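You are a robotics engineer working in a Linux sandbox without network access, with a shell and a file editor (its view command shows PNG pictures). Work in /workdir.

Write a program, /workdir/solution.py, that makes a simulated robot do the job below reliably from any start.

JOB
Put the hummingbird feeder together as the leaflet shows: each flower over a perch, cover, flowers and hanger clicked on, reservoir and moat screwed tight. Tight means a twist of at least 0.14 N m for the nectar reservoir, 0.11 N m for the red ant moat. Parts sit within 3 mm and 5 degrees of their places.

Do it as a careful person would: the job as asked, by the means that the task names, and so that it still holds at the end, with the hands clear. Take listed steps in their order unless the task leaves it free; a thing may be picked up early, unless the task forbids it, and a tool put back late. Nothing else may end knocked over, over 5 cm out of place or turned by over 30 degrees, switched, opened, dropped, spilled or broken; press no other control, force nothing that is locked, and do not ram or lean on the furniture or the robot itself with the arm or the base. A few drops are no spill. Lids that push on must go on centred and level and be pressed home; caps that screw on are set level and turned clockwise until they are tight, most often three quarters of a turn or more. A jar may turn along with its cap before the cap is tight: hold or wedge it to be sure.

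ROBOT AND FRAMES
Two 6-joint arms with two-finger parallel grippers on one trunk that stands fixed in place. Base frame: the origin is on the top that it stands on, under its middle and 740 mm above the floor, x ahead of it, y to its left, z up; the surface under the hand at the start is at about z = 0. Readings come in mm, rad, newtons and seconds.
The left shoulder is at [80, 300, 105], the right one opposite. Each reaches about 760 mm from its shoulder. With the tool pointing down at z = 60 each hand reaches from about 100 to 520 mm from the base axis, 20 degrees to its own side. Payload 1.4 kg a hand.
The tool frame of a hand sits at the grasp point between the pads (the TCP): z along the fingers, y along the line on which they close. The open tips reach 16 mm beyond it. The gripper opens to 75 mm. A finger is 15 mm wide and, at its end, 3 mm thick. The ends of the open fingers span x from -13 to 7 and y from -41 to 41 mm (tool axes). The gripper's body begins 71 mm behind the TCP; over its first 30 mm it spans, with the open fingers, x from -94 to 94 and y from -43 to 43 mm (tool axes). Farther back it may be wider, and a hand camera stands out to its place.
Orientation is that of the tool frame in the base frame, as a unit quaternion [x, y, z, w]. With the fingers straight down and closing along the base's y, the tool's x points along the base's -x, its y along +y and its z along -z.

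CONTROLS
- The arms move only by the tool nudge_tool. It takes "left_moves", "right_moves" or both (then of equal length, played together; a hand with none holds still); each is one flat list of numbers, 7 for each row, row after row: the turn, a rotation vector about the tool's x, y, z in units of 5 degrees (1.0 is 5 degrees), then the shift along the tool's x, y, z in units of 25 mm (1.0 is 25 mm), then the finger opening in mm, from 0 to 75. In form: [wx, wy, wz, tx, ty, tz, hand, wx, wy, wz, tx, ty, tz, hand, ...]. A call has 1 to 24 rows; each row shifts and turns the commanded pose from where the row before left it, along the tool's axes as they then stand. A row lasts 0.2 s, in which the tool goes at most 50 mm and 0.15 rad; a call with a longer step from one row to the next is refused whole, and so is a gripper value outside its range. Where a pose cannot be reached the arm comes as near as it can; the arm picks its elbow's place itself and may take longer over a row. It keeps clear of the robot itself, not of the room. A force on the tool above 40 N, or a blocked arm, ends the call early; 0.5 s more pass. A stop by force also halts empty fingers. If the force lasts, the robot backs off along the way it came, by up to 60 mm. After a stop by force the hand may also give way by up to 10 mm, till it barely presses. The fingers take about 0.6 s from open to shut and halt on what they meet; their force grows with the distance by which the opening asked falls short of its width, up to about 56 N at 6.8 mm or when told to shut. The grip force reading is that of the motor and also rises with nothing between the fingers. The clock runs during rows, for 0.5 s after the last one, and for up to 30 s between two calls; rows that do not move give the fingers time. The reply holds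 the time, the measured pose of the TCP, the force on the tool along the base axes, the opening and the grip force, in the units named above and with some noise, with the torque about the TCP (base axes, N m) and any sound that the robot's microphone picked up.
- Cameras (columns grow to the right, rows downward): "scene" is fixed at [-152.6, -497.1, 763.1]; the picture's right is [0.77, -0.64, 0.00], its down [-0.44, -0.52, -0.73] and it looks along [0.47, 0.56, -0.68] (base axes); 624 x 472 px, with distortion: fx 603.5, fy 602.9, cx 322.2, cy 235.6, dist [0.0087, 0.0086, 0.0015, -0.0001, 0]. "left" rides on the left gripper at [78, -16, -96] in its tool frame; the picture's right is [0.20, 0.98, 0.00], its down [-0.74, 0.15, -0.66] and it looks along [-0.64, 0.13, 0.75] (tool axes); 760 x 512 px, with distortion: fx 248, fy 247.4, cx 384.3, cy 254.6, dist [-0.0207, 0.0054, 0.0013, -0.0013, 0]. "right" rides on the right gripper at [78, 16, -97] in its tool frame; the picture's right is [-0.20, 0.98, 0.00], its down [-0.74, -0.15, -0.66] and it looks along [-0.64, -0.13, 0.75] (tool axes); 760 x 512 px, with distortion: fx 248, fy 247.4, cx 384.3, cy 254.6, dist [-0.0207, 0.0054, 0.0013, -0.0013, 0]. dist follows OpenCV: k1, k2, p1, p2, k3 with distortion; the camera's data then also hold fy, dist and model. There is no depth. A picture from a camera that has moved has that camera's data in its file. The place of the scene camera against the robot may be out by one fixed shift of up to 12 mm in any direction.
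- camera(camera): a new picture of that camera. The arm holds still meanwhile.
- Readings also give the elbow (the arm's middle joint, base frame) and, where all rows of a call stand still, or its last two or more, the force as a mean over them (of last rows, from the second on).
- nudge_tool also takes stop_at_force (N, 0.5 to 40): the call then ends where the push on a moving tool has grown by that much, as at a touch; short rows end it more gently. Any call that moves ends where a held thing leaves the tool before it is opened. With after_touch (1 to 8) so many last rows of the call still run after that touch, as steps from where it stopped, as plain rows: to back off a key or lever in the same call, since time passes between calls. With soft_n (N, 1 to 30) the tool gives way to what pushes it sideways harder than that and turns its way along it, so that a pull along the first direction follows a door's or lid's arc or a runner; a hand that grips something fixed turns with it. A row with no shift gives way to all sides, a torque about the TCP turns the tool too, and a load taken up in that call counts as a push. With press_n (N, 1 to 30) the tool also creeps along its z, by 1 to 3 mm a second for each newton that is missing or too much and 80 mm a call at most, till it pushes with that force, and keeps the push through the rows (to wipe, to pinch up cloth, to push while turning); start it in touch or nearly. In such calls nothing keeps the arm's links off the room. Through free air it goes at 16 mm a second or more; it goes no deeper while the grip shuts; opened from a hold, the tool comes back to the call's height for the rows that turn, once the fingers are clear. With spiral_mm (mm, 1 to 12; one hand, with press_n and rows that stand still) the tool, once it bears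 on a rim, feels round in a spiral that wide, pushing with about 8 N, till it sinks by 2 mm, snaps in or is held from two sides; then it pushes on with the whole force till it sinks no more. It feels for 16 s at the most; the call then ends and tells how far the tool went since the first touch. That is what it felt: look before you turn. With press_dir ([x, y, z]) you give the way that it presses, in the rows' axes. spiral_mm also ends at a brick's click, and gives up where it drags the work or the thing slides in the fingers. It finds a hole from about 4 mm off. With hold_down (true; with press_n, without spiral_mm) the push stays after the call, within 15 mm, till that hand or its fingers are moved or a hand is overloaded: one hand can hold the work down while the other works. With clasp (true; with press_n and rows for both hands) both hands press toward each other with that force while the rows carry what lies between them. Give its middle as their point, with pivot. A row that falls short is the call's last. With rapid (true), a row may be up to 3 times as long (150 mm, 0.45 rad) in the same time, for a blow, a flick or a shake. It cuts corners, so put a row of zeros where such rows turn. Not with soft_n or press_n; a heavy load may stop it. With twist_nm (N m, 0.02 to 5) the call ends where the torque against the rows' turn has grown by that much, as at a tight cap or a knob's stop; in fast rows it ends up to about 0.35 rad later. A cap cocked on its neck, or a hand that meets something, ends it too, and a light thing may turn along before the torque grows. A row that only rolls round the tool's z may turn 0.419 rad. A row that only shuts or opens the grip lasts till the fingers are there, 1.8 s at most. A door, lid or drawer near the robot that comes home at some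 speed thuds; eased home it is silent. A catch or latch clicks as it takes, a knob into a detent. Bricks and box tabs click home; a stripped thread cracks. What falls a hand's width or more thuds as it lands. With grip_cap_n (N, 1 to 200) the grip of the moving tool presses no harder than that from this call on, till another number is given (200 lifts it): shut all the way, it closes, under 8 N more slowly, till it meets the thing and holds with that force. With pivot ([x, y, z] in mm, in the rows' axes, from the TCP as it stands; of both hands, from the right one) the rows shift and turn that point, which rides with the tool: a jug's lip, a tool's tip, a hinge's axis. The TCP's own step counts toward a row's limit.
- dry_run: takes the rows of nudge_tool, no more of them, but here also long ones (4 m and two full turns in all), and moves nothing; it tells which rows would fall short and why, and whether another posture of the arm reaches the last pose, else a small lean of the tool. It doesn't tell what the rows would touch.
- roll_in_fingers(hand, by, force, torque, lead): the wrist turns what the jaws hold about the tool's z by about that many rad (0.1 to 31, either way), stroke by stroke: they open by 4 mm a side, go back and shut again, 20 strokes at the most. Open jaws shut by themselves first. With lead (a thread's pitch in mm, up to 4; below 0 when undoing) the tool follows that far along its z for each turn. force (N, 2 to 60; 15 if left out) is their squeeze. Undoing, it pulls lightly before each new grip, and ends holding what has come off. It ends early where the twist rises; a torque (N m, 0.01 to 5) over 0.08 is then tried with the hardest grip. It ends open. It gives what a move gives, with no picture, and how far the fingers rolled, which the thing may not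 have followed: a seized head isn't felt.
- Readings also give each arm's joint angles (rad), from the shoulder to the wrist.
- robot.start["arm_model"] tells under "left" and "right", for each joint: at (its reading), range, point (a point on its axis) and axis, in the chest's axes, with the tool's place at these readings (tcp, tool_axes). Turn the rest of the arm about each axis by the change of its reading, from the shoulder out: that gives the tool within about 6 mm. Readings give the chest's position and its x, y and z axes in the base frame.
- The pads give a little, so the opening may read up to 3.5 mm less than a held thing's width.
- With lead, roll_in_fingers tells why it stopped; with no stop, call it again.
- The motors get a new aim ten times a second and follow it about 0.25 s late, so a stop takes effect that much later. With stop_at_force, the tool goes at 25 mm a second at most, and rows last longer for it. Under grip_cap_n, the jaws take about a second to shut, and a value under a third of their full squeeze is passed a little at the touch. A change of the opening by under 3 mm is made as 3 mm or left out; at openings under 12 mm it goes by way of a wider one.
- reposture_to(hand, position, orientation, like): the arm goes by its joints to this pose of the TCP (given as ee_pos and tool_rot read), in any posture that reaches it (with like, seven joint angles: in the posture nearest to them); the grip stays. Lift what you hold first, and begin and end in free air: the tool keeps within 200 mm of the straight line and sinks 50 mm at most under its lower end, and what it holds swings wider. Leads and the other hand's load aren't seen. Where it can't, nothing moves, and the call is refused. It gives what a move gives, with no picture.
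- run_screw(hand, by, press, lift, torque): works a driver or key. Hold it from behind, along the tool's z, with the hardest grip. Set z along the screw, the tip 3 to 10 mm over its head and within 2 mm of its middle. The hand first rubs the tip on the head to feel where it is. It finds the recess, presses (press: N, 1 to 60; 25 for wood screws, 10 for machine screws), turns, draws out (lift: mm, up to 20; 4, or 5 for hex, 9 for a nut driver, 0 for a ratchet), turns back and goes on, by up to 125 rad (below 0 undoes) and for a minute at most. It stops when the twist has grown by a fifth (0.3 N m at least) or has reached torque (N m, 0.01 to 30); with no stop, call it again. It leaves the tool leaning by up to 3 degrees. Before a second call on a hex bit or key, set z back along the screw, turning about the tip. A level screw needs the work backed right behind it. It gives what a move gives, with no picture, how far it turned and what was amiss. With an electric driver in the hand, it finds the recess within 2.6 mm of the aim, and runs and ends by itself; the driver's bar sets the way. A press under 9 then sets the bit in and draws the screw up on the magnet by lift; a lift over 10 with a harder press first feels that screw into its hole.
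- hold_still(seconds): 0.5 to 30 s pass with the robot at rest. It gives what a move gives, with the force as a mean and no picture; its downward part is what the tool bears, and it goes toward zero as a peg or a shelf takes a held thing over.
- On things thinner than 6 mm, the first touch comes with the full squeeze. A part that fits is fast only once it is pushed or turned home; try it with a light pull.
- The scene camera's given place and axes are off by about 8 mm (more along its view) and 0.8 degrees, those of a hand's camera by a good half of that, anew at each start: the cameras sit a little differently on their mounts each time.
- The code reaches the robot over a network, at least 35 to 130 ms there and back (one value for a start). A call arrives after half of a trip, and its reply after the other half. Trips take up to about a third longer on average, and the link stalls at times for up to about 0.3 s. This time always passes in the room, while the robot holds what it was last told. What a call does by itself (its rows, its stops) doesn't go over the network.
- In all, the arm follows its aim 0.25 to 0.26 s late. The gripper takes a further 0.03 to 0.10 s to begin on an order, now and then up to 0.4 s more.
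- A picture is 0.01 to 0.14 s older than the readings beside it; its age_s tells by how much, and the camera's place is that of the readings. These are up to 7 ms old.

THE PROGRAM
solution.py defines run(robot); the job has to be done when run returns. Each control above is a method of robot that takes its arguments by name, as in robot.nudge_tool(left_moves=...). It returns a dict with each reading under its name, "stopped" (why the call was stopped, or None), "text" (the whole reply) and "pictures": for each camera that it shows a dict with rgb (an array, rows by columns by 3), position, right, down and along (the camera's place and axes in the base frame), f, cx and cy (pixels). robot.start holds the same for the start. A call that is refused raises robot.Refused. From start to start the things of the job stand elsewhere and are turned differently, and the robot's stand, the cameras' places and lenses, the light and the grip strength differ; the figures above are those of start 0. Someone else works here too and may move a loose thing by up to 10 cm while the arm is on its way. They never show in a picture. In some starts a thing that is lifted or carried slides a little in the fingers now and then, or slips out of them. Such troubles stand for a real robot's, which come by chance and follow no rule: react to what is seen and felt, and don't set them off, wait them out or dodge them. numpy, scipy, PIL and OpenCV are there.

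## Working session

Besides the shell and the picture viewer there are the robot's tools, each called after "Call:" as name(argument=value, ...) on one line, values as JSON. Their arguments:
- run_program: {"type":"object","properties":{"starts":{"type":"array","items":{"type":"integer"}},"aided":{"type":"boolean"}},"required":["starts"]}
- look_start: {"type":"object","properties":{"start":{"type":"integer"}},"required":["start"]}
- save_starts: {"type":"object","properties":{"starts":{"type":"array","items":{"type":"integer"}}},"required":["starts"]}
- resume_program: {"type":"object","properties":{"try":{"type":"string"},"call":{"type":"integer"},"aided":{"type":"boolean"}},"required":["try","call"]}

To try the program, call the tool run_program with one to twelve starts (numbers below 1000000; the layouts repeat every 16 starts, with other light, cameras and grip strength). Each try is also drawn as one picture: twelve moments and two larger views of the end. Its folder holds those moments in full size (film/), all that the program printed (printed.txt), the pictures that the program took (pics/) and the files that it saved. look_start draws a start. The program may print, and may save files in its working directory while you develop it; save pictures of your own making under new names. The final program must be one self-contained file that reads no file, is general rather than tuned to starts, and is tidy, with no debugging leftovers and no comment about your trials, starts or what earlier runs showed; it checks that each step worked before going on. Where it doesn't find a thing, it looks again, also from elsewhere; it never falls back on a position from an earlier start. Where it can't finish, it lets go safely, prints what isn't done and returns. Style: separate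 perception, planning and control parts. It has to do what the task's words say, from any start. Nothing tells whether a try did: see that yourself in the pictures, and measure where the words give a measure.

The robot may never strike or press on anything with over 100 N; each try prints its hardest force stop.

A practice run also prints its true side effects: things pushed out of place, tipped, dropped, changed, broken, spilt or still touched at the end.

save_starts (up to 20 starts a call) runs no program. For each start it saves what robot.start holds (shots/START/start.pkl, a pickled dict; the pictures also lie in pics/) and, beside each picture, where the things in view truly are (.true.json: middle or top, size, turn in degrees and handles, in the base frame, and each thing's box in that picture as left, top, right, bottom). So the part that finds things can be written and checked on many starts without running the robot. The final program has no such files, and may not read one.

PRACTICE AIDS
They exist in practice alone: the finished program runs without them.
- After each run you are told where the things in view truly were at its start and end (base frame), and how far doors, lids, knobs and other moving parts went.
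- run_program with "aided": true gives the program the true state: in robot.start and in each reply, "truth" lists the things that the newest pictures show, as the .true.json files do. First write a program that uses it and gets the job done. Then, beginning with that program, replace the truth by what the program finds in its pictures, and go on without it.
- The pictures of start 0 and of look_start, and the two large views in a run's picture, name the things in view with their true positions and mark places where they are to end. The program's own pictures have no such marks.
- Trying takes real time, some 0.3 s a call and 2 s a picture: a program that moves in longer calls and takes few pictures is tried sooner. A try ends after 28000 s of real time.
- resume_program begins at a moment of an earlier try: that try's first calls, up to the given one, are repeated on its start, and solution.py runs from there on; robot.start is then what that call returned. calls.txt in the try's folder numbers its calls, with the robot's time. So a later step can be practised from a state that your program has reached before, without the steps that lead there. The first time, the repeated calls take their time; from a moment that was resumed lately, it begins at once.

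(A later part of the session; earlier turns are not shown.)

```bash
cd /workdir; cat runs/006_start0/printed.txt | cut -c1-700
```

```text
move dq [ 0.36  0.52 -0.43  1.96  0.92  0.98] q [0. 0. 0. 0. 0. 0.] F [0.1, -0.7, 0.1] [-0.02, 0.04, -0.02] [-5.9  2.7 -1. ]
hold dq [ 0.36  0.41 -0.26  0.47  0.69  0.8 ] q [ 0.   -0.11  0.17 -1.49 -0.23 -0.17] F [1.7, -0.5, 1.3] [0.01, 0.03, -0.03] [-0.7  0.  -0.2]
hold dq [ 0.36  0.41 -0.26  0.47  0.69  0.8 ] q [ 0.   -0.11  0.17 -1.49 -0.23 -0.17] F [1.9, -0.3, 1.2] [-0.01, 0.03, -0.06] [-0.8  0.  -0.2]
hold dq [ 0.36  0.41 -0.26  0.47  0.69  0.8 ] q [ 0.   -0.11  0.17 -1.49 -0.23 -0.17] F [1.3, 0.2, 1.9] [-0.01, 0.05, -0.05] [-0.8  0.1 -0.3]
hold dq [ 0.36  0.41 -0.26  0.47  0.69  0.8 ] q [ 0.   -0.11  0.17 -1.49 -0.23 -0.17] F [0.3, -1.3, 0.4] [-0.01, 0.04, -0.02] [-0.9  0.1 -0.4]
hold dq [ 0.36  0.41 -0.26  0.47  0.69  0.69] q [ 0.   -0.11  0.17 -1.49 -0.23 -0.29] F [0.8, -0.5, 1.1] [0.0, 0.03, 0.0] [-0.9  0.2 -0.4]
move dq [ 0.3  -0.44  0.19 -0.64 -0.62 -0.22] q [0. 0. 0. 0. 0. 0.] F [-0.8, 0.5, -0.9] [-0.01, 0.02, 0.02] [3.  1.4 0.8]
hold dq [ 0.3  -0.44  0.07 -0.13 -0.39 -0.1 ] q [ 0.    0.   -0.11  0.52  0.23  0.11] F [-1.3, 0.5, -0.3] [0.05, -0.04, 0.0] [1.2 2.  0.9]
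hold dq [ 0.3  -0.44  0.07 -0.13 -0.39 -0.1 ] q [ 0.    0.   -0.11  0.52  0.23  0.11] F [-2.1, 1.4, -1.3] [0.03, -0.07, 0.08] [1.2 1.9 0.9]
hold dq [ 0.3  -0.44  0.07 -0.13 -0.39 -0.1 ] q [ 0.    0.   -0.11  0.52  0.23  0.11] F [-1.4, 0.2, 0.2] [0.02, -0.04, 0.01] [1.3 1.9 1. ]
hold dq [ 0.3  -0.44  0.07 -0.13 -0.39 -0.1 ] q [ 0.    0.   -0.11  0.52  0.23  0.11] F [-1.4, -0.1, -1.1] [-0.01, -0.01, 0.05] [1.5 1.9 1.1]
hold dq [ 0.3  -0.38 -0.04 -0.13 -0.27  0.01] q [ 0.    0.06 -0.23  0.52  0.34  0.23] F [-0.7, 0.4, 0.3] [0.04, -0.05, 0.02] [1.6 1.8 1.1]
step  1 dq [ 0.09 -0.23 -0.13  0.27 -0.57 -0.4 ] q [-0.11  0.    0.11  0.    0.   -0.11] F [1.1, 0.6, 0.1] [0.02, 0.0, 0.02] [0.7 1.8 1.6]
step  2 dq [ 0.1  -0.14 -0.1   0.56 -0.42 -0.59] q [ 0.   -0.06  0.34 -0.11  0.46  0.  ] F [0.9, -0.6, 0.6] [0.03, 0.01, 0.05] [-0.8  1.7  1.3]
step  3 dq [ 0.12  0.07 -0.3   0.9  -0.49 -0.32] q [ 0.11  0.    0.34 -0.17  0.69  0.57] F [-0.2, -0.4, -0.1] [0.05, 0.03, 0.01] [-1.   2.1  1.6]
step  4 dq [ 0.07  0.05 -0.21  0.78 -0.5  -0.5 ] q [ 0.17 -0.17  0.63 -0.69  0.97  0.69] F [-0.6, -0.2, 0.3] [0.04, 0.02, 0.03] [-1.7  2.1  1.1]
step  5 dq [-0.08  0.2  -0.41  0.9  -0.51 -0.4 ] q [ 0.11 -0.17  0.63 -0.97  1.26  1.09] F [2.2, -1.8, 0.0] [0.03, 0.02, 0.01] [-1.1  1.4  1.3]
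step  6 dq [-0.13  0.12 -0.44  0.9  -0.59 -0.59] q [ 0.17 -0.4   0.8  -1.38  1.49  1.2 ] F [1.1, -0.5, 0.5] [0.05, -0.02, 0.01] [-1.3  1.5  1.6]
step  7 dq [ 0.    0.21 -0.24  0.78 -0.6  -0.71] q [ 0.4  -0.46  1.2  -1.89  1.78  1.38] F [2.4, -0.5, 0.7] [0.02, -0.01, 0.06] [-1.3  1.8  0.6]
step  8 dq [-0.1   0.25 -0.21  0.61 -0.61 -0.61] q [ 0.4  -0.57  1.43 -2.46  2.06  1.78] F [0.3, -0.4, 0.4] [0.05, 0.05, -0.01] [-1.1  1.1  0.4]
step  7 dq [ 0.    0.1  -0.01  0.21 -0.31 -0.31] q [ 0.4  -0.57  1.43 -2.46  2.06  1.78] F [0.4, -0.1, 1.3] [0.05, 0.0, 0.02] [-0.4  0.5  0.1]
step  6 dq [ 0.1  -0.05  0.19 -0.19 -0.13 -0.01] q [ 0.4  -0.57  1.43 -2.46  1.95  1.78] F [-0.9, 1.3, -0.6] [0.02, -0.01, 0.02] [ 0.2  0.3 -0.3]
step  5 dq [-0.03 -0.2   0.28 -0.53  0.17  0.29] q [ 0.17 -0.57  1.32 -2.41  1.95  1.78] F [-1.8, 0.9, -0.7] [-0.01, 0.0, 0.02] [ 0.3 -0.7 -0.6]
step  4 dq [-0.1  -0.07  0.19 -0.42  0.3   0.42] q [ 0.   -0.29  1.03 -1.89  1.78  1.6 ] F [-0.8, 1.3, -0.3] [-0.04, -0.03, -0.02] [ 0.4 -1.3 -0.6]
step  3 dq [ 0.12 -0.33  0.27 -0.59  0.49  0.6 ] q [ 0.11 -0.4   0.92 -1.66  1.66  1.49] F [0.5, 0.0, -0.9] [-0.03, -0.05, -0.03] [ 0.9 -0.9 -0.3]
step  2 dq [-0.13 -0.14  0.3  -0.65  0.5   0.61] q [-0.23 -0.06  0.74 -1.32  1.38  1.2 ] F [-1.6, 1.2, -0.3] [-0.06, -0.02, -0.03] [ 0.8 -1.7 -0.6]
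step  1 dq [ 0.09 -0.23  0.27 -0.53  0.51  0.57] q [-0.11  0.    0.52 -0.8   1.09  0.86] F [-0.8, 0.6, -1.4] [-0.05, -0.03, -0.02] [ 0.3 -0.8 -0.6]
step  0 dq [ 0.19 -0.26  0.47 -0.53  0.58  0.81] q [-0.11  0.11  0.52 -0.4   0.86  0.8 ] F [-2.0, 1.0, 0.4] [-0.02, 0.01, -0.06] [-0.3 -0.2 -1.1]
step -1 dq [ 0.17  0.1   0.16 -0.3   0.71  0.71] q [-0.23  0.63  0.    0.23  0.69  0.4 ] F [-1.8, 1.5, -0.2] [-0.03, -0.01, -0.04] [ 0.5 -0.7 -1. ]
step -2 dq [ 0.1  -0.16  0.36 -0.81  0.38  0.67] q [-0.4   0.52  0.    0.11  0.06  0.06] F [1.2, -0.4, -0.2] [-0.01, 0.01, -0.03] [ 1.1 -1.  -1.6]
step -3 dq [-0.03 -0.31  0.56 -0.7   0.51  0.68] q [-0.63  0.52  0.    0.63 -0.11 -0.23] F [-2.5, 1.4, -2.0] [-0.03, 0.03, 0.0] [-0.2 -0.9 -1.4]
step -4 dq [ 0.07 -0.18  0.36 -0.52  0.52  0.58] q [-0.63  0.8  -0.4   1.2  -0.4  -0.63] F [-2.5, 0.8, -0.7] [-0.04, 0.02, -0.06] [-0.3 -0.8 -1.3]
step -5 dq [-0.   -0.33  0.5  -0.64  0.82  0.71] q [-0.8   0.8  -0.46  1.49 -0.4  -0.8 ] F [-1.0, -0.3, -0.7] [-0.04, -0.04, -0.02] [-0.5 -1.8 -1. ]
step -6 dq [-0.13 -0.25  0.47 -0.64  0.38  0.32] q [-1.03  1.03 -0.69  1.89 -1.15 -1.49] F [-2.0, 1.5, -1.2] [-0.03, -0.02, -0.01] [-0.4 -1.9 -1.1]
step -7 dq [-0.09 -0.11  0.27 -0.52  0.51  0.39] q [-1.09  1.32 -1.09  2.41 -1.32 -1.72] F [-2.1, 0.7, -0.5] [-0.04, 0.0, -0.04] [ 0.1 -1.8 -1.1]
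step -8 dq [ 0.01 -0.26  0.47 -0.81  0.81  0.69] q [-1.09  1.32 -1.09  2.52 -1.32 -1.72] F [-1.5, 1.2, -0.6] [-0.04, 0.01, -0.02] [ 0.1 -1.9 -1.4]
step -7 dq [-0.09  0.12 -0.02 -0.23  0.51  0.28] q [-1.09  1.55 -1.38  2.69 -1.32 -1.83] F [-1.0, 1.2, -0.7] [-0.03, -0.01, -0.03] [ 0.4 -2.  -0.1]
step -6 dq [-0.3   0.15 -0.1  -0.01  0.21  0.09] q [-1.2   1.43 -1.26  2.52 -1.32 -1.72] F [0.6, 0.0, 1.0] [-0.03, 0.06, 0.0] [-0.2 -1.7 -0. ]
step -5 dq [-0.    0.3  -0.13  0.16  0.02 -0.21] q [-0.8   1.43 -1.09  2.29 -1.2  -1.72] F [1.2, -1.9, 1.0] [0.02, -0.04, 0.04] [-0.2  0.1 -0.3]
step -4 dq [-0.1   0.45 -0.33  0.51 -0.28 -0.51] q [-0.8   1.43 -1.09  2.23 -1.2  -1.72] F [0.3, -0.2, -0.7] [0.04, -0.01, 0.03] [-0.5  0.5 -0.2]
step -3 dq [-0.2   0.32 -0.24  0.39 -0.52 -0.69] q [-0.8   1.15 -0.8   1.72 -1.15 -1.6 ] F [1.0, -1.5, 0.3] [0.03, 0.01, 0.03] [-0.5  0.4  0.2]
step -2 dq [-0.19  0.24 -0.04  0.39 -0.48 -0.82] q [-0.69  0.92 -0.4   1.32 -0.8  -1.43] F [1.8, -1.3, 0.4] [0.05, 0.0, 0.0] [-1.1  0.6 -0.1]
step -1 dq [-0.11  0.22 -0.13  0.5  -0.49 -0.49] q [-0.52  0.74 -0.29  1.03 -0.52 -0.8 ] F [1.6, -1.6, 0.1] [0.06, 0.04, 0.05] [-0.9  1.5  0.1]
step  0 dq [-0.21  0.14  0.07  0.27 -0.62 -0.62] q [-0.52  0.52  0.11  0.4  -0.34 -0.63] F [2.1, -1.1, 0.3] [0.04, 0.01, 0.03] [-1.5  1.3 -0.4]
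come dq [ 0.3   0.14 -0.04 -1.04 -0.5  -0.1 ] q [ 0.    0.52  0.   -0.92 -0.23 -0.11] F [-1.9, 0.8, -0.8] [0.05, 0.0, 0.03] [ 5.2  0.5 -1.2]
dither dq [ 0.19 -0.04  0.3  -0.13  0.01  0.07] q [-0.11  0.34  0.34  0.    0.29  0.06] F [0.1, 0.6, -1.0] [0.01, 0.02, 0.01] [-0.6  1.2 -0.7]
come dq [ 0.02  0.14 -0.21  1.48  0.3   0.07] q [-0.29  0.52 -0.17  1.6   0.57  0.06] F [3.0, -1.0, -0.1] [-0.04, 0.03, 0.03] [-5.3  1.5  1.7]
dither dq [-0.33 -0.38  0.59 -0.3  -0.1   0.07] q [-0.63  0.    0.63 -0.17  0.17  0.06] F [-2.0, 0.1, -0.7] [0.0, 0.0, -0.01] [-1.8 -0.1 -0.6]
come dq [ 0.07 -0.15  0.3  -1.1  -0.1   0.07] q [-0.23  0.23  0.34 -0.97  0.17  0.06] F [-1.2, 0.8, -1.2] [0.0, -0.03, 0.0] [ 3.6 -0.3 -1.2]
dither dq [ 0.3  -0.15  0.07  0.27  0.13  0.18] q [0.   0.23 0.11 0.4  0.4  0.17] F [-3.0, 1.4, -0.8] [0.02, -0.03, -0.03] [-0.8  1.4  0.6]
come dq [ 0.07 -0.04 -0.1   1.71  0.18  0.18] q [-0.23  0.34 -0.06  1.83  0.46  0.17] F [1.5, -1.3, -0.4] [0.0, 0.03, -0.02] [-5.9  2.6  1.8]
dither dq [ 0.07 -0.15  0.07  0.16  0.01  0.07] q [-0.23  0.23  0.11  0.29  0.29  0.06] F [0.9, -0.1, 1.7] [0.03, 0.01, 0.01] [-0.9  0.6  0.4]
z 30 dq [ 0.59 -0.48 -0.05  1.53  0.01  0.18] q [ 0.52  1.89  4.7  -5.67  0.    0.11] F [0.8, -0.4, 1.1] [0.02, 0.03, 0.04] [-4.   4.4  3.2]
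z 27 dq [ 0.3  -0.24  0.13  0.47  0.01  0.07] q [ 0.23  2.41  5.33 -7.45  0.    0.  ] F [-0.1, -0.3, 0.5] [0.0, 0.07, 0.04] [-1.1  2.2  0.9]
z 24 dq [ 0.3  -0.11 -0.3   0.67  0.01  0.07] q [ 0.23  2.81  5.33 -7.96  0.    0.  ] F [0.0, 1.3, 1.3] [0.03, -0.01, -0.02] [-0.2  1.5  2.1]
z 21 dq [ 0.19 -0.4  -0.05  0.7   0.01  0.07] q [ 0.11  2.81  6.02 -8.65  0.    0.  ] F [-0.1, 0.3, 1.3] [0.0, 0.04, 0.01] [-1.3  1.9  2.2]
z 18 dq [ 0.07 -0.52  0.05  0.78  0.01  0.07] q [ 0.    2.98  6.53 -9.28  0.    0.  ] F [1.3, -0.1, 0.1] [-0.01, 0.04, 0.03] [-1.7  1.6  2.6]
z 15 dq [ 0.19 -0.42 -0.08  0.81  0.01  0.07] q [ 0.11  3.38  6.82 -9.97  0.    0.  ] F [-0.4, 0.2, 1.3] [0.02, 0.05, 0.01] [-1.1  1.4  2.6]
z 12 dq [ 0.07 -0.5  -0.43  1.13  0.01  0.07] q [  0.     3.61   6.88 -10.37   0.     0.  ] F [2.4, -0.3, 11.0] [0.02, 0.02, 0.01] [-1.4  1.1  3.9]
z 9 dq [ 0.19 -0.77 -0.61  1.74  0.01  0.07] q [  0.11   3.67   7.1  -10.49   0.     0.  ] F [2.7, -0.6, 22.5] [-0.04, 0.09, 0.0] [-1.8  2.   6.2]
z 6 dq [ 0.3  -1.09 -0.6   2.35  0.01  0.07] q [  0.23   3.67   7.51 -10.6    0.     0.  ] F [4.3, -2.0, 26.9] [-0.11, 0.12, 0.0] [-3.3  2.8  7.9]
z 3 dq [ 0.07 -1.03 -0.99  3.01  0.01  0.07] q [  0.     4.07   7.51 -10.66   0.     0.  ] F [3.7, -1.0, 28.6] [-0.07, 0.08, 0.03] [-4.2  2.7  9.2]
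z 0 dq [ 0.07 -1.26 -1.25  3.74  0.01  0.07] q [  0.     4.18   7.62 -10.66   0.     0.  ] F [4.6, -1.2, 35.6] [-0.07, 0.1, 0.03] [-4.7  2.9 11.4]
   ! {'stopped': 'stopped in row 1 (right hand): the force on the tool passed its limit at 47 N (the readings are from after the stop); the commanded pose is now the measured one', 'stops so far': '1, the hardest at 47 N', 'stopped in row 1 (right hand)': 'the force on the tool passed its limit at 47 N (the readings are from after the stop); the commanded pose is now the measured one'}
z -3 dq [-0.04 -0.01  0.04 -0.06 -0.05 -0.08] q [  0.     3.5    7.22 -10.6    0.     0.  ] F [1.2, -1.5, 17.7] [-0.06, 0.0, -0.01] [0. 0. 0.]
   ! {'stops so far': '1, the hardest at 47 N'}
right cmd [ 270. -400.   22.] err [-2.1  1.9 -4.8] dq [ 0.19  0.56  0.67 -0.57  0.01  0.07] F [-1.3, 0.1, -0.4] w 3.9 0.0
press dq [ 0.07  0.67  0.9  -0.57  0.01  0.07] q [ 0.    3.78  6.82 -9.68  0.    0.  ] F [0.5, -0.4, 7.3] [-0.05, 0.02, 0.01] [-3.3  2.2 -5.7]
['clock: 84.0', 'right_ee_pos: [266.7, -397.8, 16.3]', 'right_tool_rot: [0.174, 0.985, 0.002, -0.008]', 'right_wrist_force: [0.5, -0.4, 7.3]', 'right_mean force: [0.98, -0.34, 5.77]', 'right_wrist_torque: [-0.05, 0.02, 0.01]', 'right_grip_width: 3.9', 'right_grasp_force: 0.1', 'right_joint angles: [-0.428, 0.115, 0.0, 2.154, 0.89, 1.571, -0.079]', 'right_elbow: [105.9, -321.2, 366.9]', "right joints allow a turn about the tool's z of: [2.269, -2.094]", 'stops so far: 1, the hardest at 47 N']
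after dq [ 0.07  0.56  0.9  -0.57 -0.1   0.07] q [ 0.    3.67  6.82 -9.68 -0.11  0.  ] F [-0.2, 0.4, 4.9] [-0.02, 0.02, 0.01] [-3.3  2.2 -5.7]
press dq [ 0.07  0.67  0.96 -0.69 -0.1   0.07] q [ 0.    3.78  6.88 -9.8  -0.11  0.  ] F [1.4, -0.6, 9.2] [-0.02, 0.02, 0.01] [-3.4  2.2 -5.9]
['clock: 87.8', 'right_ee_pos: [266.6, -397.8, 16.1]', 'right_tool_rot: [0.174, 0.985, 0.002, -0.008]', 'right_wrist_force: [1.4, -0.6, 9.2]', 'right_mean force: [1.99, -0.05, 10.44]', 'right_wrist_torque: [-0.02, 0.02, 0.01]', 'right_grip_width: 3.9', 'right_grasp_force: 0.0', 'right_joint angles: [-0.428, 0.115, 0.0, 2.155, 0.888, 1.569, -0.079]', 'right_elbow: [105.9, -321.2, 366.9]', "right joints allow a turn about the tool's z of: [2.269, -2.094]", 'stops so far: 1, the hardest at 47 N']
after dq [ 0.07  0.67  0.96 -0.69 -0.1   0.07] q [ 0.    3.78  6.88 -9.8  -0.11  0.  ] F [2.7, -0.1, 8.4] [-0.01, 0.04, 0.0] [-3.4  2.2 -5.9]
press dq [ 0.07  0.67  0.96 -0.75 -0.1   0.07] q [ 0.    3.78  6.88 -9.85 -0.11  0.  ] F [1.1, -0.3, 17.5] [-0.06, 0.05, 0.01] [-3.7  2.1 -6.5]
['clock: 91.6', 'right_ee_pos: [266.3, -397.9, 15.5]', 'right_tool_rot: [0.174, 0.985, 0.002, -0.009]', 'right_wrist_force: [1.1, -0.3, 17.5]', 'right_mean force: [2.6, -0.62, 19.26]', 'right_wrist_torque: [-0.06, 0.05, 0.01]', 'right_grip_width: 3.9', 'right_grasp_force: 0.1', 'right_joint angles: [-0.428, 0.115, 0.0, 2.155, 0.887, 1.569, -0.079]', 'right_elbow: [105.9, -321.2, 366.9]', "right joints allow a turn about the tool's z of: [2.269, -2.094]", 'stops so far: 1, the hardest at 47 N']
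after dq [ 0.07  0.79  0.96 -0.75 -0.1   0.07] q [ 0.    3.9   6.88 -9.85 -0.11  0.  ] F [2.2, 1.2, 18.4] [-0.07, 0.04, 0.02] [-3.7  2.1 -6.5]
up dq [ 0.07  0.56  0.9  -0.57 -0.1   0.07] q [ 0.    3.67  6.82 -9.68 -0.11  0.  ] F [-0.9, 0.9, -1.9] [-0.02, -0.02, 0.0] [-3.6  2.3 -5.2]
up dq [-0.1   0.1  -0.59  1.15 -0.1   0.07] q [-0.17  3.21  5.33 -7.96 -0.11  0.  ] F [0.4, -0.6, -0.6] [-0.03, -0.05, -0.01] [-1.3  0.3  2.3]
up dq [ 0.07 -0.42 -1.74  2.81 -0.1   0.07] q [ 0.    2.69  4.18 -6.3  -0.11  0.  ] F [0.7, -0.5, -1.1] [-0.02, -0.04, -0.01] [-0.8  1.   9.5]
```

```bash
cd /workdir; ls -la . dev runs; cat dev/lib1.py
```

```text
.:
total 40
drwxr-xr-x  7 agent agent 4096 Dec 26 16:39 .
drwxr-xr-x 22 root  root  4096 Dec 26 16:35 ..
drwxr-xr-x  3 agent agent 4096 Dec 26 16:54 dev
-rw-r--r--  1 agent agent  610 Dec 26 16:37 lay.py
-rw-r--r--  1 agent agent 1459 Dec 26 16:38 map.py
drwxr-xr-x  2 agent agent 4096 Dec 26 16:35 pics
drwxr-xr-x  7 agent agent 4096 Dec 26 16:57 runs
drwxr-xr-x 18 agent agent 4096 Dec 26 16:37 shots
-rw-r--r--  1 agent agent 1750 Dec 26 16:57 solution.py
drwxr-xr-x  3 agent agent 4096 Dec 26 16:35 start0

dev:
total 56
drwxr-xr-x 3 agent agent 4096 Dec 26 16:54 .
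drwxr-xr-x 7 agent agent 4096 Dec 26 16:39 ..
drwxr-xr-x 2 agent agent 4096 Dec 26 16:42 __pycache__
-rw-r--r-- 1 agent agent 5315 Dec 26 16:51 ba.py
-rw-r--r-- 1 agent agent 1458 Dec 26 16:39 base0.py
-rw-r--r-- 1 agent agent 6227 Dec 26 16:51 eng.py
-rw-r--r-- 1 agent agent 2395 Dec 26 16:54 errm.py
-rw-r--r-- 1 agent agent  876 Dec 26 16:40 kin0.py
-rw-r--r-- 1 agent agent 4240 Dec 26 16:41 lib1.py
-rw-r--r-- 1 agent agent 3709 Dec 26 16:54 shapes.py
-rw-r--r-- 1 agent agent 1637 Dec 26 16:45 sheet.py

runs:
total 28
drwxr-xr-x 7 agent agent 4096 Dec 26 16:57 .
drwxr-xr-x 7 agent agent 4096 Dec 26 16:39 ..
drwxr-xr-x 3 agent agent 4096 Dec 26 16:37 002_start1
drwxr-xr-x 4 agent agent 4096 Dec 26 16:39 003_start0
drwxr-xr-x 4 agent agent 4096 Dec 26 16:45 004_start0
drwxr-xr-x 4 agent agent 4096 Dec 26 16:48 005_start0
drwxr-xr-x 4 agent agent 4096 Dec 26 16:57 006_start0
import numpy as np, pickle, time, os
from scipy.spatial.transform import Rotation as Rot
np.set_printoptions(suppress=True,linewidth=200)
def rv(v): return Rot.from_rotvec(v).as_matrix()
def logR(R): return Rot.from_matrix(R).as_rotvec()
def Rx(a): c,s=np.cos(a),np.sin(a); return np.array([[1,0,0],[0,c,-s],[0,s,c]])
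def Ry(a): c,s=np.cos(a),np.sin(a); return np.array([[c,0,s],[0,1,0],[-s,0,c]])
def Rz(a): c,s=np.cos(a),np.sin(a); return np.array([[c,-s,0],[s,c,0],[0,0,1]])
DOWN=np.diag([-1.,1,-1])
def down(yaw=0,pitch=0): return Rz(np.radians(yaw))@Ry(-np.radians(pitch))@DOWN
SGN={'left':1,'right':-1}
LO=np.array([-2.58,-1.535,0.035,-1.535,-1.535,-2.059]);HI=np.array([2.58,2.059,3.054,1.535,1.535,2.059])
def q_from(side,j):
    s=-SGN[side]
    return np.array([s*j[0],j[1],j[3],j[4],s*(j[5]-np.pi/2),s*j[6]])
def fk(side,q):
    p=np.array([60,300*SGN[side],105.]);R=Rz(q[0]);p=p+R@[20,0,0]
    R=R@Ry(q[1]);p=p+R@[0,0,264]
    R=R@Ry(q[2]);p=p+R@[-60,0,245]
    R=R@Ry(q[3]);p=p+R@[0,0,74]
    R=R@Rx(q[4])@Rz(q[5]);return p+R@[44,0,166.3],R
def ik(side,p,R):
    W=p-R@[44,0,166.3]-[60,300*SGN[side],105.]
    q1=np.arctan2(W[1],W[0]);M=Rz(-q1)@R
    phi=np.arctan2(M[0,2],M[2,2])
    if phi<-1: phi+=2*np.pi
    q5=-np.arcsin(np.clip(M[1,2],-1,1));q6=np.arctan2(M[1,0],M[1,1])
    r=np.hypot(W[0],W[1])-20-74*np.sin(phi);z=W[2]-74*np.cos(phi)
    L2=np.hypot(60,245);g=np.arctan2(60,245)
    c=(r*r+z*z-264**2-L2**2)/(2*264*L2)
    if abs(c)>1: return None
    e=np.arccos(c);q2=np.arctan2(r,z)-np.arctan2(L2*np.sin(e),264+L2*c);q3=e+g
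    return np.array([q1,q2,q3,phi-q2-q3,q5,q6])
def ok(side,p,R,m=0.02):
    q=ik(side,np.array(p,float),R)
    return q is not None and (q>LO+m).all() and (q<HI-m).all()
LOG=[]
class Arm:
    def __init__(s,robot,side):
        s.r=robot;s.side=side;s.grip=75;s.upd(robot.start);s.cp=s.p.copy();s.cR=s.R.copy()
    def upd(s,d):
        s.d=d;s.p=np.array(d[s.side+'_ee_pos']);s.R=Rot.from_quat(d[s.side+'_tool_rot']).as_matrix();s.q=q_from(s.side,d[s.side+'_joint angles'])
    def play(s,poses,grip=None,show=True,**kw):
        if grip is not None: s.grip=grip
        for i in range(0,len(poses),24):
            rows=[]
            for p,R in poses[i:i+24]:
                rows+=list(logR(s.cR.T@R)/np.radians(5))+list(s.cR.T@(p-s.cp)/25)+[s.grip];s.cp=p;s.cR=R
            d=s.r.nudge_tool(**{s.side+'_moves':[float(x) for x in rows]},**kw);s.upd(d)
            LOG.append(('move',s.side,dict(cp=s.cp,cR=s.cR,d={k:v for k,v in d.items() if k not in('truth','text')})))
            extra={k:v for k,v in d.items() if not any(t in k for t in('_ee_pos','_tool_rot','_wrist_','_grip_w','_grasp_f','_joint a','_elbow','chest','clock','text','truth','pictures','joints allow')) and v is not None}
            if extra: print('   !',extra)
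            if d['stopped']:
                s.cp=s.p.copy();s.cR=s.R.copy();break
        if show: print(s.side,'cmd',s.cp.round(1),'err',(s.p-s.cp).round(1),'dq',np.degrees(s.q-ik(s.side,s.cp,s.cR)).round(2),'F',d[s.side+'_wrist_force'],'w',d[s.side+'_grip_width'],d[s.side+'_grasp_force'])
        return d
    def go(s,p,R,grip=None,step=30,astep=0.12,**kw):
        p=np.array(p,float)
        w=logR(s.cR.T@R);n=int(max(1,np.ceil(np.linalg.norm(p-s.cp)/step),np.ceil(np.linalg.norm(w)/astep)))
        poses=[(s.cp+(p-s.cp)*i/n,s.cR@rv(w*i/n)) for i in range(1,n+1)]
        if not all(ok(s.side,*x,0.005) for x in poses): print('UNREACHABLE',p);return None
        return s.play(poses,grip,**kw)
    def goj(s,p,R,grip=None,**kw):
        p=np.array(p,float)
        if not ok(s.side,p,R): print('UNREACHABLE',p);return None
        q0=ik(s.side,s.cp,s.cR);q1=ik(s.side,p,R);n=1
        while True:
            poses=[fk(s.side,q0+(q1-q0)*i/n) for i in range(n+1)]
            if all(np.linalg.norm(a[0]-b[0])<40 and np.linalg.norm(logR(a[1].T@b[1]))<0.14 for a,b in zip(poses,poses[1:])): break
            n+=1
        return s.play(poses[1:],grip,**kw)
    def pic(s,tag='',cam=None):
        d=s.r.camera(camera=cam or s.side);LOG.append(('pic',cam or s.side,dict(tag=tag,pic=d['pictures'][cam or s.side],truth=d.get('truth'),q=s.q,p=s.p,R=s.R,w=s.d[s.side+'_grip_width'])));return d
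def dump():
    pickle.dump(LOG,open('log.pkl','wb'))
```

```bash
cd /workdir; cat dev/eng.py; cat dev/shapes.py
```

```text
import numpy as np, cv2
from scipy.spatial.transform import Rotation as Rot
def T(R=None,p=(0,0,0)):
    M=np.eye(4);M[:3,3]=p
    if R is not None: M[:3,:3]=R
    return M
def inv(M): return T(M[:3,:3].T,-M[:3,:3].T@M[:3,3])
def app(M,P): return np.asarray(P,float)@M[:3,:3].T+M[:3,3]
def rv(v): return cv2.Rodrigues(np.asarray(v,float))[0]
def Rz(a): c,s=np.cos(a),np.sin(a); return np.array([[c,-s,0],[s,c,0],[0,0,1]])
def skin(rings):
    rings=np.asarray(rings,float);m,n,_=rings.shape
    V=np.vstack([rings.reshape(-1,3),rings[0].mean(0),rings[-1].mean(0)])
    i=np.arange(n);j=(i+1)%n;F=[np.c_[np.full(n,m*n),j,i],np.c_[np.full(n,m*n+1),(m-1)*n+i,(m-1)*n+j]]
    for k in range(m-1):
        a,b=k*n,(k+1)*n;F+=[np.c_[a+i,a+j,b+j],np.c_[a+i,b+j,b+i]]
    return V,np.vstack(F)
def lathe(prof,n=32,at=(0,0)):
    a=np.arange(n)*2*np.pi/n;k=1+(np.pi/n)**2/3
    return skin([np.c_[at[0]+k*r*np.cos(a),at[1]+k*r*np.sin(a),np.full(n,z)] for r,z in prof])
def prism(poly,z0,z1): return skin([np.c_[poly,np.full(len(poly),z)] for z in(z0,z1)])
def rect(x0,x1,y0,y1): return np.array([[x0,y0],[x1,y0],[x1,y1],[x0,y1]],float)
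def tube(path,r,n=12):
    path=np.asarray(path,float);t=np.gradient(path,axis=0);t/=np.linalg.norm(t,axis=1)[:,None]
    a=np.arange(n)*2*np.pi/n;y=np.array([0,1.,0]);u=np.cross(y,t)
    return skin([p+r*(np.outer(np.cos(a),x)+np.outer(np.sin(a),y)) for p,x in zip(path,u)])
def moved(piece,M): return app(M,piece[0]),piece[1]
class Mesh:
    def __init__(s,pieces):
        off=np.cumsum([0]+[len(v) for v,f in pieces])
        s.V=np.vstack([v for v,f in pieces]);s.F=np.vstack([f+o for (v,f),o in zip(pieces,off)])
        a,b,c=s.V[s.F].transpose(1,0,2);n=np.cross(b-a,c-a);s.N=n/(np.linalg.norm(n,axis=1)[:,None]+1e-12);s.D=(s.N*a).sum(1)
        e=np.vstack([s.F[:,[0,1]],s.F[:,[1,2]],s.F[:,[2,0]]]);f=np.tile(np.arange(len(s.F)),3)
        o=np.lexsort((e[:,0]>e[:,1],e.max(1),e.min(1)));E=e[o][::2];EF=f[o].reshape(-1,2)
        d=(s.N[EF[:,0]]*s.N[EF[:,1]]).sum(1);k=d<0.99999
        s.E=E[k];s.EF=EF[k];s.crease=d[k]<0.72
        s.mid=(s.V.min(0)+s.V.max(0))/2;s.rad=np.linalg.norm(s.V-s.mid,axis=1).max()
class Cam:
    def __init__(s,pic):
        s.rgb=pic['rgb'];s.f=np.array([pic['f'],pic['fy']]);s.c=np.array([pic['cx'],pic['cy']]);s.k=np.array(pic['dist'],float)
        U,_,Vt=np.linalg.svd(np.array([pic['right'],pic['down'],pic['along']]).T);s.T=T(U@Vt,pic['position']);s.T0=s.T.copy()
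        s._lab=None
    @property
    def lab(s):
        if s._lab is None: s._lab=cv2.cvtColor(s.rgb.astype(np.float32)/255,cv2.COLOR_RGB2Lab)
        return s._lab
    def pix(s,c):
        x,y=c[...,0]/c[...,2],c[...,1]/c[...,2];k1,k2,p1,p2,k3=s.k;r2=x*x+y*y;k=1+r2*(k1+r2*(k2+r2*k3))
        return np.stack([x*k+2*p1*x*y+p2*(r2+2*x*x),y*k+p1*(r2+2*y*y)+2*p2*x*y],-1)*s.f+s.c
    def proj(s,P): return s.pix(app(inv(s.T),P))
    def rays(s,u):
        K=np.array([[s.f[0],0,s.c[0]],[0,s.f[1],s.c[1]],[0,0,1]]);x=cv2.undistortPoints(np.asarray(u,float).reshape(-1,1,2),K,s.k)[:,0]
        return np.c_[x,np.ones(len(x))]@s.T[:3,:3].T
    def onplane(s,u,z):
        d=s.rays(u);return s.T[:3,3]+d*((z-s.T[2,3])/d[:,2])[:,None]
def cast(xy,bodies):
    """bodies: (mesh, pose in camera). returns depth, index of the nearest body"""
    depth=np.full(len(xy),1e6);who=np.full(len(xy),-1)
    if not len(xy): return depth,who
    lo,hi=xy.min(0),xy.max(0);x32=xy.astype(np.float32)
    for b,(m,M) in enumerate(bodies):
        V=app(M,m.V);eye=-M[:3,:3].T@M[:3,3]
        F=m.F[m.N@eye>m.D];F=F[(V[F,2]>5).all(1)];z=V[F,2];t=V[F,:2]/z[...,None]
        a,c=t.min(1),t.max(1);k=((a<=hi)&(c>=lo)).all(1)
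        if not k.any(): continue
        t,z,a,c=t[k],z[k],a[k].astype(np.float32),c[k].astype(np.float32)
        i,j=np.nonzero((x32[:,None,0]>=a[:,0])&(x32[:,None,0]<=c[:,0])&(x32[:,None,1]>=a[:,1])&(x32[:,None,1]<=c[:,1]))
        d=t[j]-xy[i,None];e=d[:,[1,2,0]];g=d[:,[2,0,1]];w=e[...,0]*g[...,1]-e[...,1]*g[...,0]
        S=w.sum(1);w=w/np.where(abs(S)<1e-14,1e-14,S)[:,None];k=(w>=-1e-9).all(1)&(abs(S)>1e-14)
        zz=np.full(len(xy),1e6);np.minimum.at(zz,i[k],1/(w[k]/z[j[k]]).sum(1))
        near=zz<depth;depth[near]=zz[near];who[near]=b
    return depth,who
def outline(cam,bodies,b,spacing=3.):
    m,M=bodies[b];eye=-M[:3,:3].T@M[:3,3];front=(m.N@eye>m.D)[m.EF]
    rim=front[:,0]!=front[:,1];sel=rim|(front.all(1)&m.crease)
    E=np.where(front[:,:1],m.E,m.E[:,::-1])[sel];rim=rim[sel];V=app(M,m.V)
    k=(V[E,2]>20).all(1)&(abs(V[E,:2]/V[E,2:]).max((1,2))<2);E,rim=E[k],rim[k]
    if not len(E): return None
    u=cam.pix(V[E]);d=u[:,1]-u[:,0];l=np.linalg.norm(d,axis=1)+1e-9;cum=np.cumsum(l)
    s=np.arange(spacing/2,cum[-1],spacing);i=np.searchsorted(cum,s);t=1-(cum[i]-s)/l[i]
    C=V[E[i,0]]*(1-t[:,None])+V[E[i,1]]*t[:,None];n=np.c_[-d[i,1],d[i,0]]/l[i,None];u=cam.pix(C);h,w=cam.rgb.shape[:2]
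    k=(u>5).all(1)&(u[:,0]<w-6)&(u[:,1]<h-6);i,t,C,n,u=i[k],t[k],C[k],n[k],u[k]
    xy=C[:,:2]/C[:,2:];o=n/cam.f
    depth,who=cast(np.vstack([xy+0.05*o,xy-0.05*o,xy+2*o,xy-2*o]),bodies);depth=depth.reshape(4,-1);who=who.reshape(4,-1)
    k=(np.maximum(depth[0],depth[1])>C[:,2]-0.6)&(who[3]==b)&((who[2]==b)|(depth[2]>C[:,2]-1))
    return dict(E=E[i[k]],t=t[k],u=u[k],n=n[k],rim=rim[i[k]],behind=who[2][k],C=C[k])
def profiles(img,u,n,R,step=0.5):
    s=np.arange(-R-1.5,R+1.51,step);tg=np.c_[n[:,1],-n[:,0]]
    P=(u[:,None,None]+s[None,:,None,None]*n[:,None,None]+np.array([-1.,0,1])[None,None,:,None]*tg[:,None,None]).astype(np.float32)
    v=cv2.remap(img,P.reshape(len(u),-1,2),None,cv2.INTER_LINEAR,borderMode=cv2.BORDER_REPLICATE).reshape(len(u),len(s),3,-1).mean(2)
    return s[2:-2],(v[:,4:]-v[:,:-4]+v[:,3:-1]-v[:,1:-3])/3
def measure(cam,o,R,hue=None,plain=None,wl=0.6):
    s,g=profiles(cam.lab,o['u'],o['n'],R)
    e=np.linalg.norm(g*[wl,1,1],axis=2)
    if hue is not None:
        drop=-(g@np.array(hue,float));e=np.where(plain[:,None],np.sqrt(np.maximum(drop,0)*e),e)
    pk=(e[:,1:-1]>=e[:,:-2])&(e[:,1:-1]>e[:,2:]);sc=pk*e[:,1:-1]*np.exp(-0.5*(s[1:-1]/R)**2)
    j=sc.argmax(1)+1;r=np.arange(len(j));a,b,c=e[r,j-1],e[r,j],e[r,j+1]
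    off=s[j]+0.25*(a-c)/np.minimum(a-2*b+c,-1e-6)
    ok=sc.max(1)>0
    return np.where(ok,off,0),np.where(ok,b,0)
from eng import *
P0=dict(
 basin=dict(R=67,Ri=64,H=26,Rb=67,zf=5,Rf=63.5,rp=5,hp=19.5,lw=8.5,lr=92.3,lh=4.1,pr=84,pw=3.4,ph=20.7),
 cover=dict(R=70.5,h0=6,h=9.5,hd=10.5,Rc=18.7,Ri=14.5,H=29,sr=48.5,rs=3.8,sh=18.5,st=20,rd=2),
 baffle=dict(R=35,h=2.5,Rh=10,Ri=5.3,H=18),
 perch=dict(R=7.8,H=19,hw=3.7,aw=2.9,ah=3.5,bx=32,br=2.9,bl=22,bz=3),
 flower=dict(pc=7.2,pr=7,H=22,h=14,rs=8.7,ro=3.7),
 moat=dict(R=24,Ri=21,H=26,zf=4.5,rp=9,hp=28,rq=3.8,hq=39.5),
 hanger=dict(R=14,h=3,rb=8.5,hb=17,rc=6.5,hc=19.5,w=2.2,zc=46,rr=14,z0=27.5,a0=-0.7,a1=3.56),
 block=dict(w=40,h=7,R=30,Ri=14.7,H=26),
 bottle=dict(rn=13.9,z1=17,rf=18.3,z2=21,r2=14.5,z3=25,R=29,z4=50,z5=121.3,r6=25,z6=129,r7=18.6,z7=132.5,z8=135.3,rs=3.8,H=149))
PH=0
class D:
    def __init__(s,d): s.__dict__.update(d)
def pieces(kind,d):
    p=D(d)
    if kind=='basin':
        out=[lathe([(p.Rb,0),(p.R,p.H),(p.Ri,p.H),(p.Rf,p.zf)],72),lathe([(p.rp,p.zf),(p.rp,p.hp)],16)]
        for k in range(4):
            M=T(Rz(k*np.pi/2+np.pi/4));sq=lambda w,z:np.c_[rect(p.pr-w,p.pr+w,-w,w),[z]*4]
            out+=[moved(prism(rect(65,p.lr,-p.lw,p.lw),0,p.lh),M),moved(skin([sq(p.pw,p.lh),sq(p.pw,p.ph)]),M)]
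        return out
    if kind=='cover':
        return [lathe([(p.R,p.h0),(p.R,p.h),(p.Rc,p.hd),(p.Rc,p.H),(p.Ri,p.H),(p.Ri,1)],72)]+[lathe([(p.rs,p.h),(p.rs,p.sh),(3,p.st),(p.rd,p.st),(p.rd,p.st+.1)],16,(p.sr*np.cos(a),p.sr*np.sin(a))) for a in np.arange(4)*np.pi/2+np.pi/4]
    if kind=='baffle': return [lathe([(p.R,0),(p.R,p.h),(p.Rh,p.h),(p.Rh,p.H),(p.Ri,p.H),(p.Ri,1)],40)]
    if kind=='perch':
        a=np.arange(24)*np.pi/12;c=np.c_[np.cos(a),np.sin(a)];sq=c/abs(c).max(1)[:,None]*p.hw;ring=lambda xy,z:np.c_[xy,np.full(24,z)]
        bar=lathe([(p.br*.5,-p.bl+.4),(p.br*.87,-p.bl+1.5),(p.br,-p.bl+3),(p.br,p.bl-3),(p.br*.87,p.bl-1.5),(p.br*.5,p.bl-.4)],12)
        return [skin([ring(c*p.R,0),ring(c*p.R,p.H),ring(sq,p.H),ring(sq,1)]),moved(lathe([(p.aw,6),(p.aw,p.bx)],12),T(rv([0,np.pi/2,0]),(0,0,p.ah))),moved(bar,T(rv([np.pi/2,0,0]),(p.bx,0,p.bz)))]
    if kind=='flower':
        a=np.arange(48)*np.pi/24;b=(a+PH)%(np.pi/3)-np.pi/6;r=p.pc*np.cos(b)+np.sqrt(p.pr**2-(p.pc*np.sin(b))**2)
        return [prism(np.c_[r*np.cos(a),r*np.sin(a)],p.h,p.H),lathe([(p.rs,0),(p.rs,p.h)],24),lathe([(p.ro,p.H),(p.ro,p.H+.1)],16)]
    if kind=='moat': return [lathe([(p.R,0),(p.R,p.H),(p.Ri,p.H),(p.Ri,p.zf),(p.rp,p.zf),(p.rp,p.hp),(p.rq,p.hp),(p.rq,p.hq)],40)]
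    if kind=='hanger':
        a=np.linspace(p.a0,p.a1,20);path=np.vstack([[0,0,p.hc],[0,0,p.z0],np.c_[p.rr*np.cos(a+0),0*a,p.zc+p.rr*np.sin(a)]])
        return [lathe([(p.R,0),(p.R,p.h),(p.rb,p.h),(p.rb,p.hb),(p.rc,p.hc)],24),tube(path,p.w)]
    if kind=='block': return [prism(rect(-p.w,p.w,-p.w,p.w),0,p.h),lathe([(p.R,p.h),(p.R,p.H),(p.Ri,p.H),(p.Ri,p.h)],40)]
    if kind=='bottle': return [lathe([(p.rn,0),(p.rn,p.z1),(p.rf,p.z1),(p.rf,p.z2),(p.r2,p.z2),(p.r2,p.z3),(p.R,p.z4),(p.R,p.z5),(p.r6,p.z6),(p.r7,p.z7),(p.r7,p.z8),(p.rs,p.z8),(p.rs,p.H)],32)]
def fingers(w):
    out=[]
    for sg in(1,-1):
        rings=[np.c_[rect(x0,x1,w/2,w/2+t),[z]*4] for z,x0,x1,t in((-72,-94,9,30),(-56,-94,9,28),(-42,-62,9,20),(-10,-26,9,9),(16.5,-6,8,3.5))]
        if sg<0: rings=[(r*[1,-1,1])[::-1] for r in rings]
        out.append(skin(rings))
    return Mesh(out+[prism(rect(-94,9,-55,55),-95,-65)])
KIND={'feeder basin':'basin','white baffle ring':'baffle','green perch':'perch','feeder cover':'cover','yellow flower port':'flower','nectar reservoir':'bottle','red ant moat':'moat','hanger':'hanger','drying block':'block'}
HUE=dict(basin=(0,.85,.5),cover=(0,.85,.5),moat=(0,.85,.5),perch=(0,-.85,.5),flower=(0,0,1),block=(0,.1,1),bottle=(0.,1,0),baffle=(1,0,0),hanger=(-1,0,0))
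```

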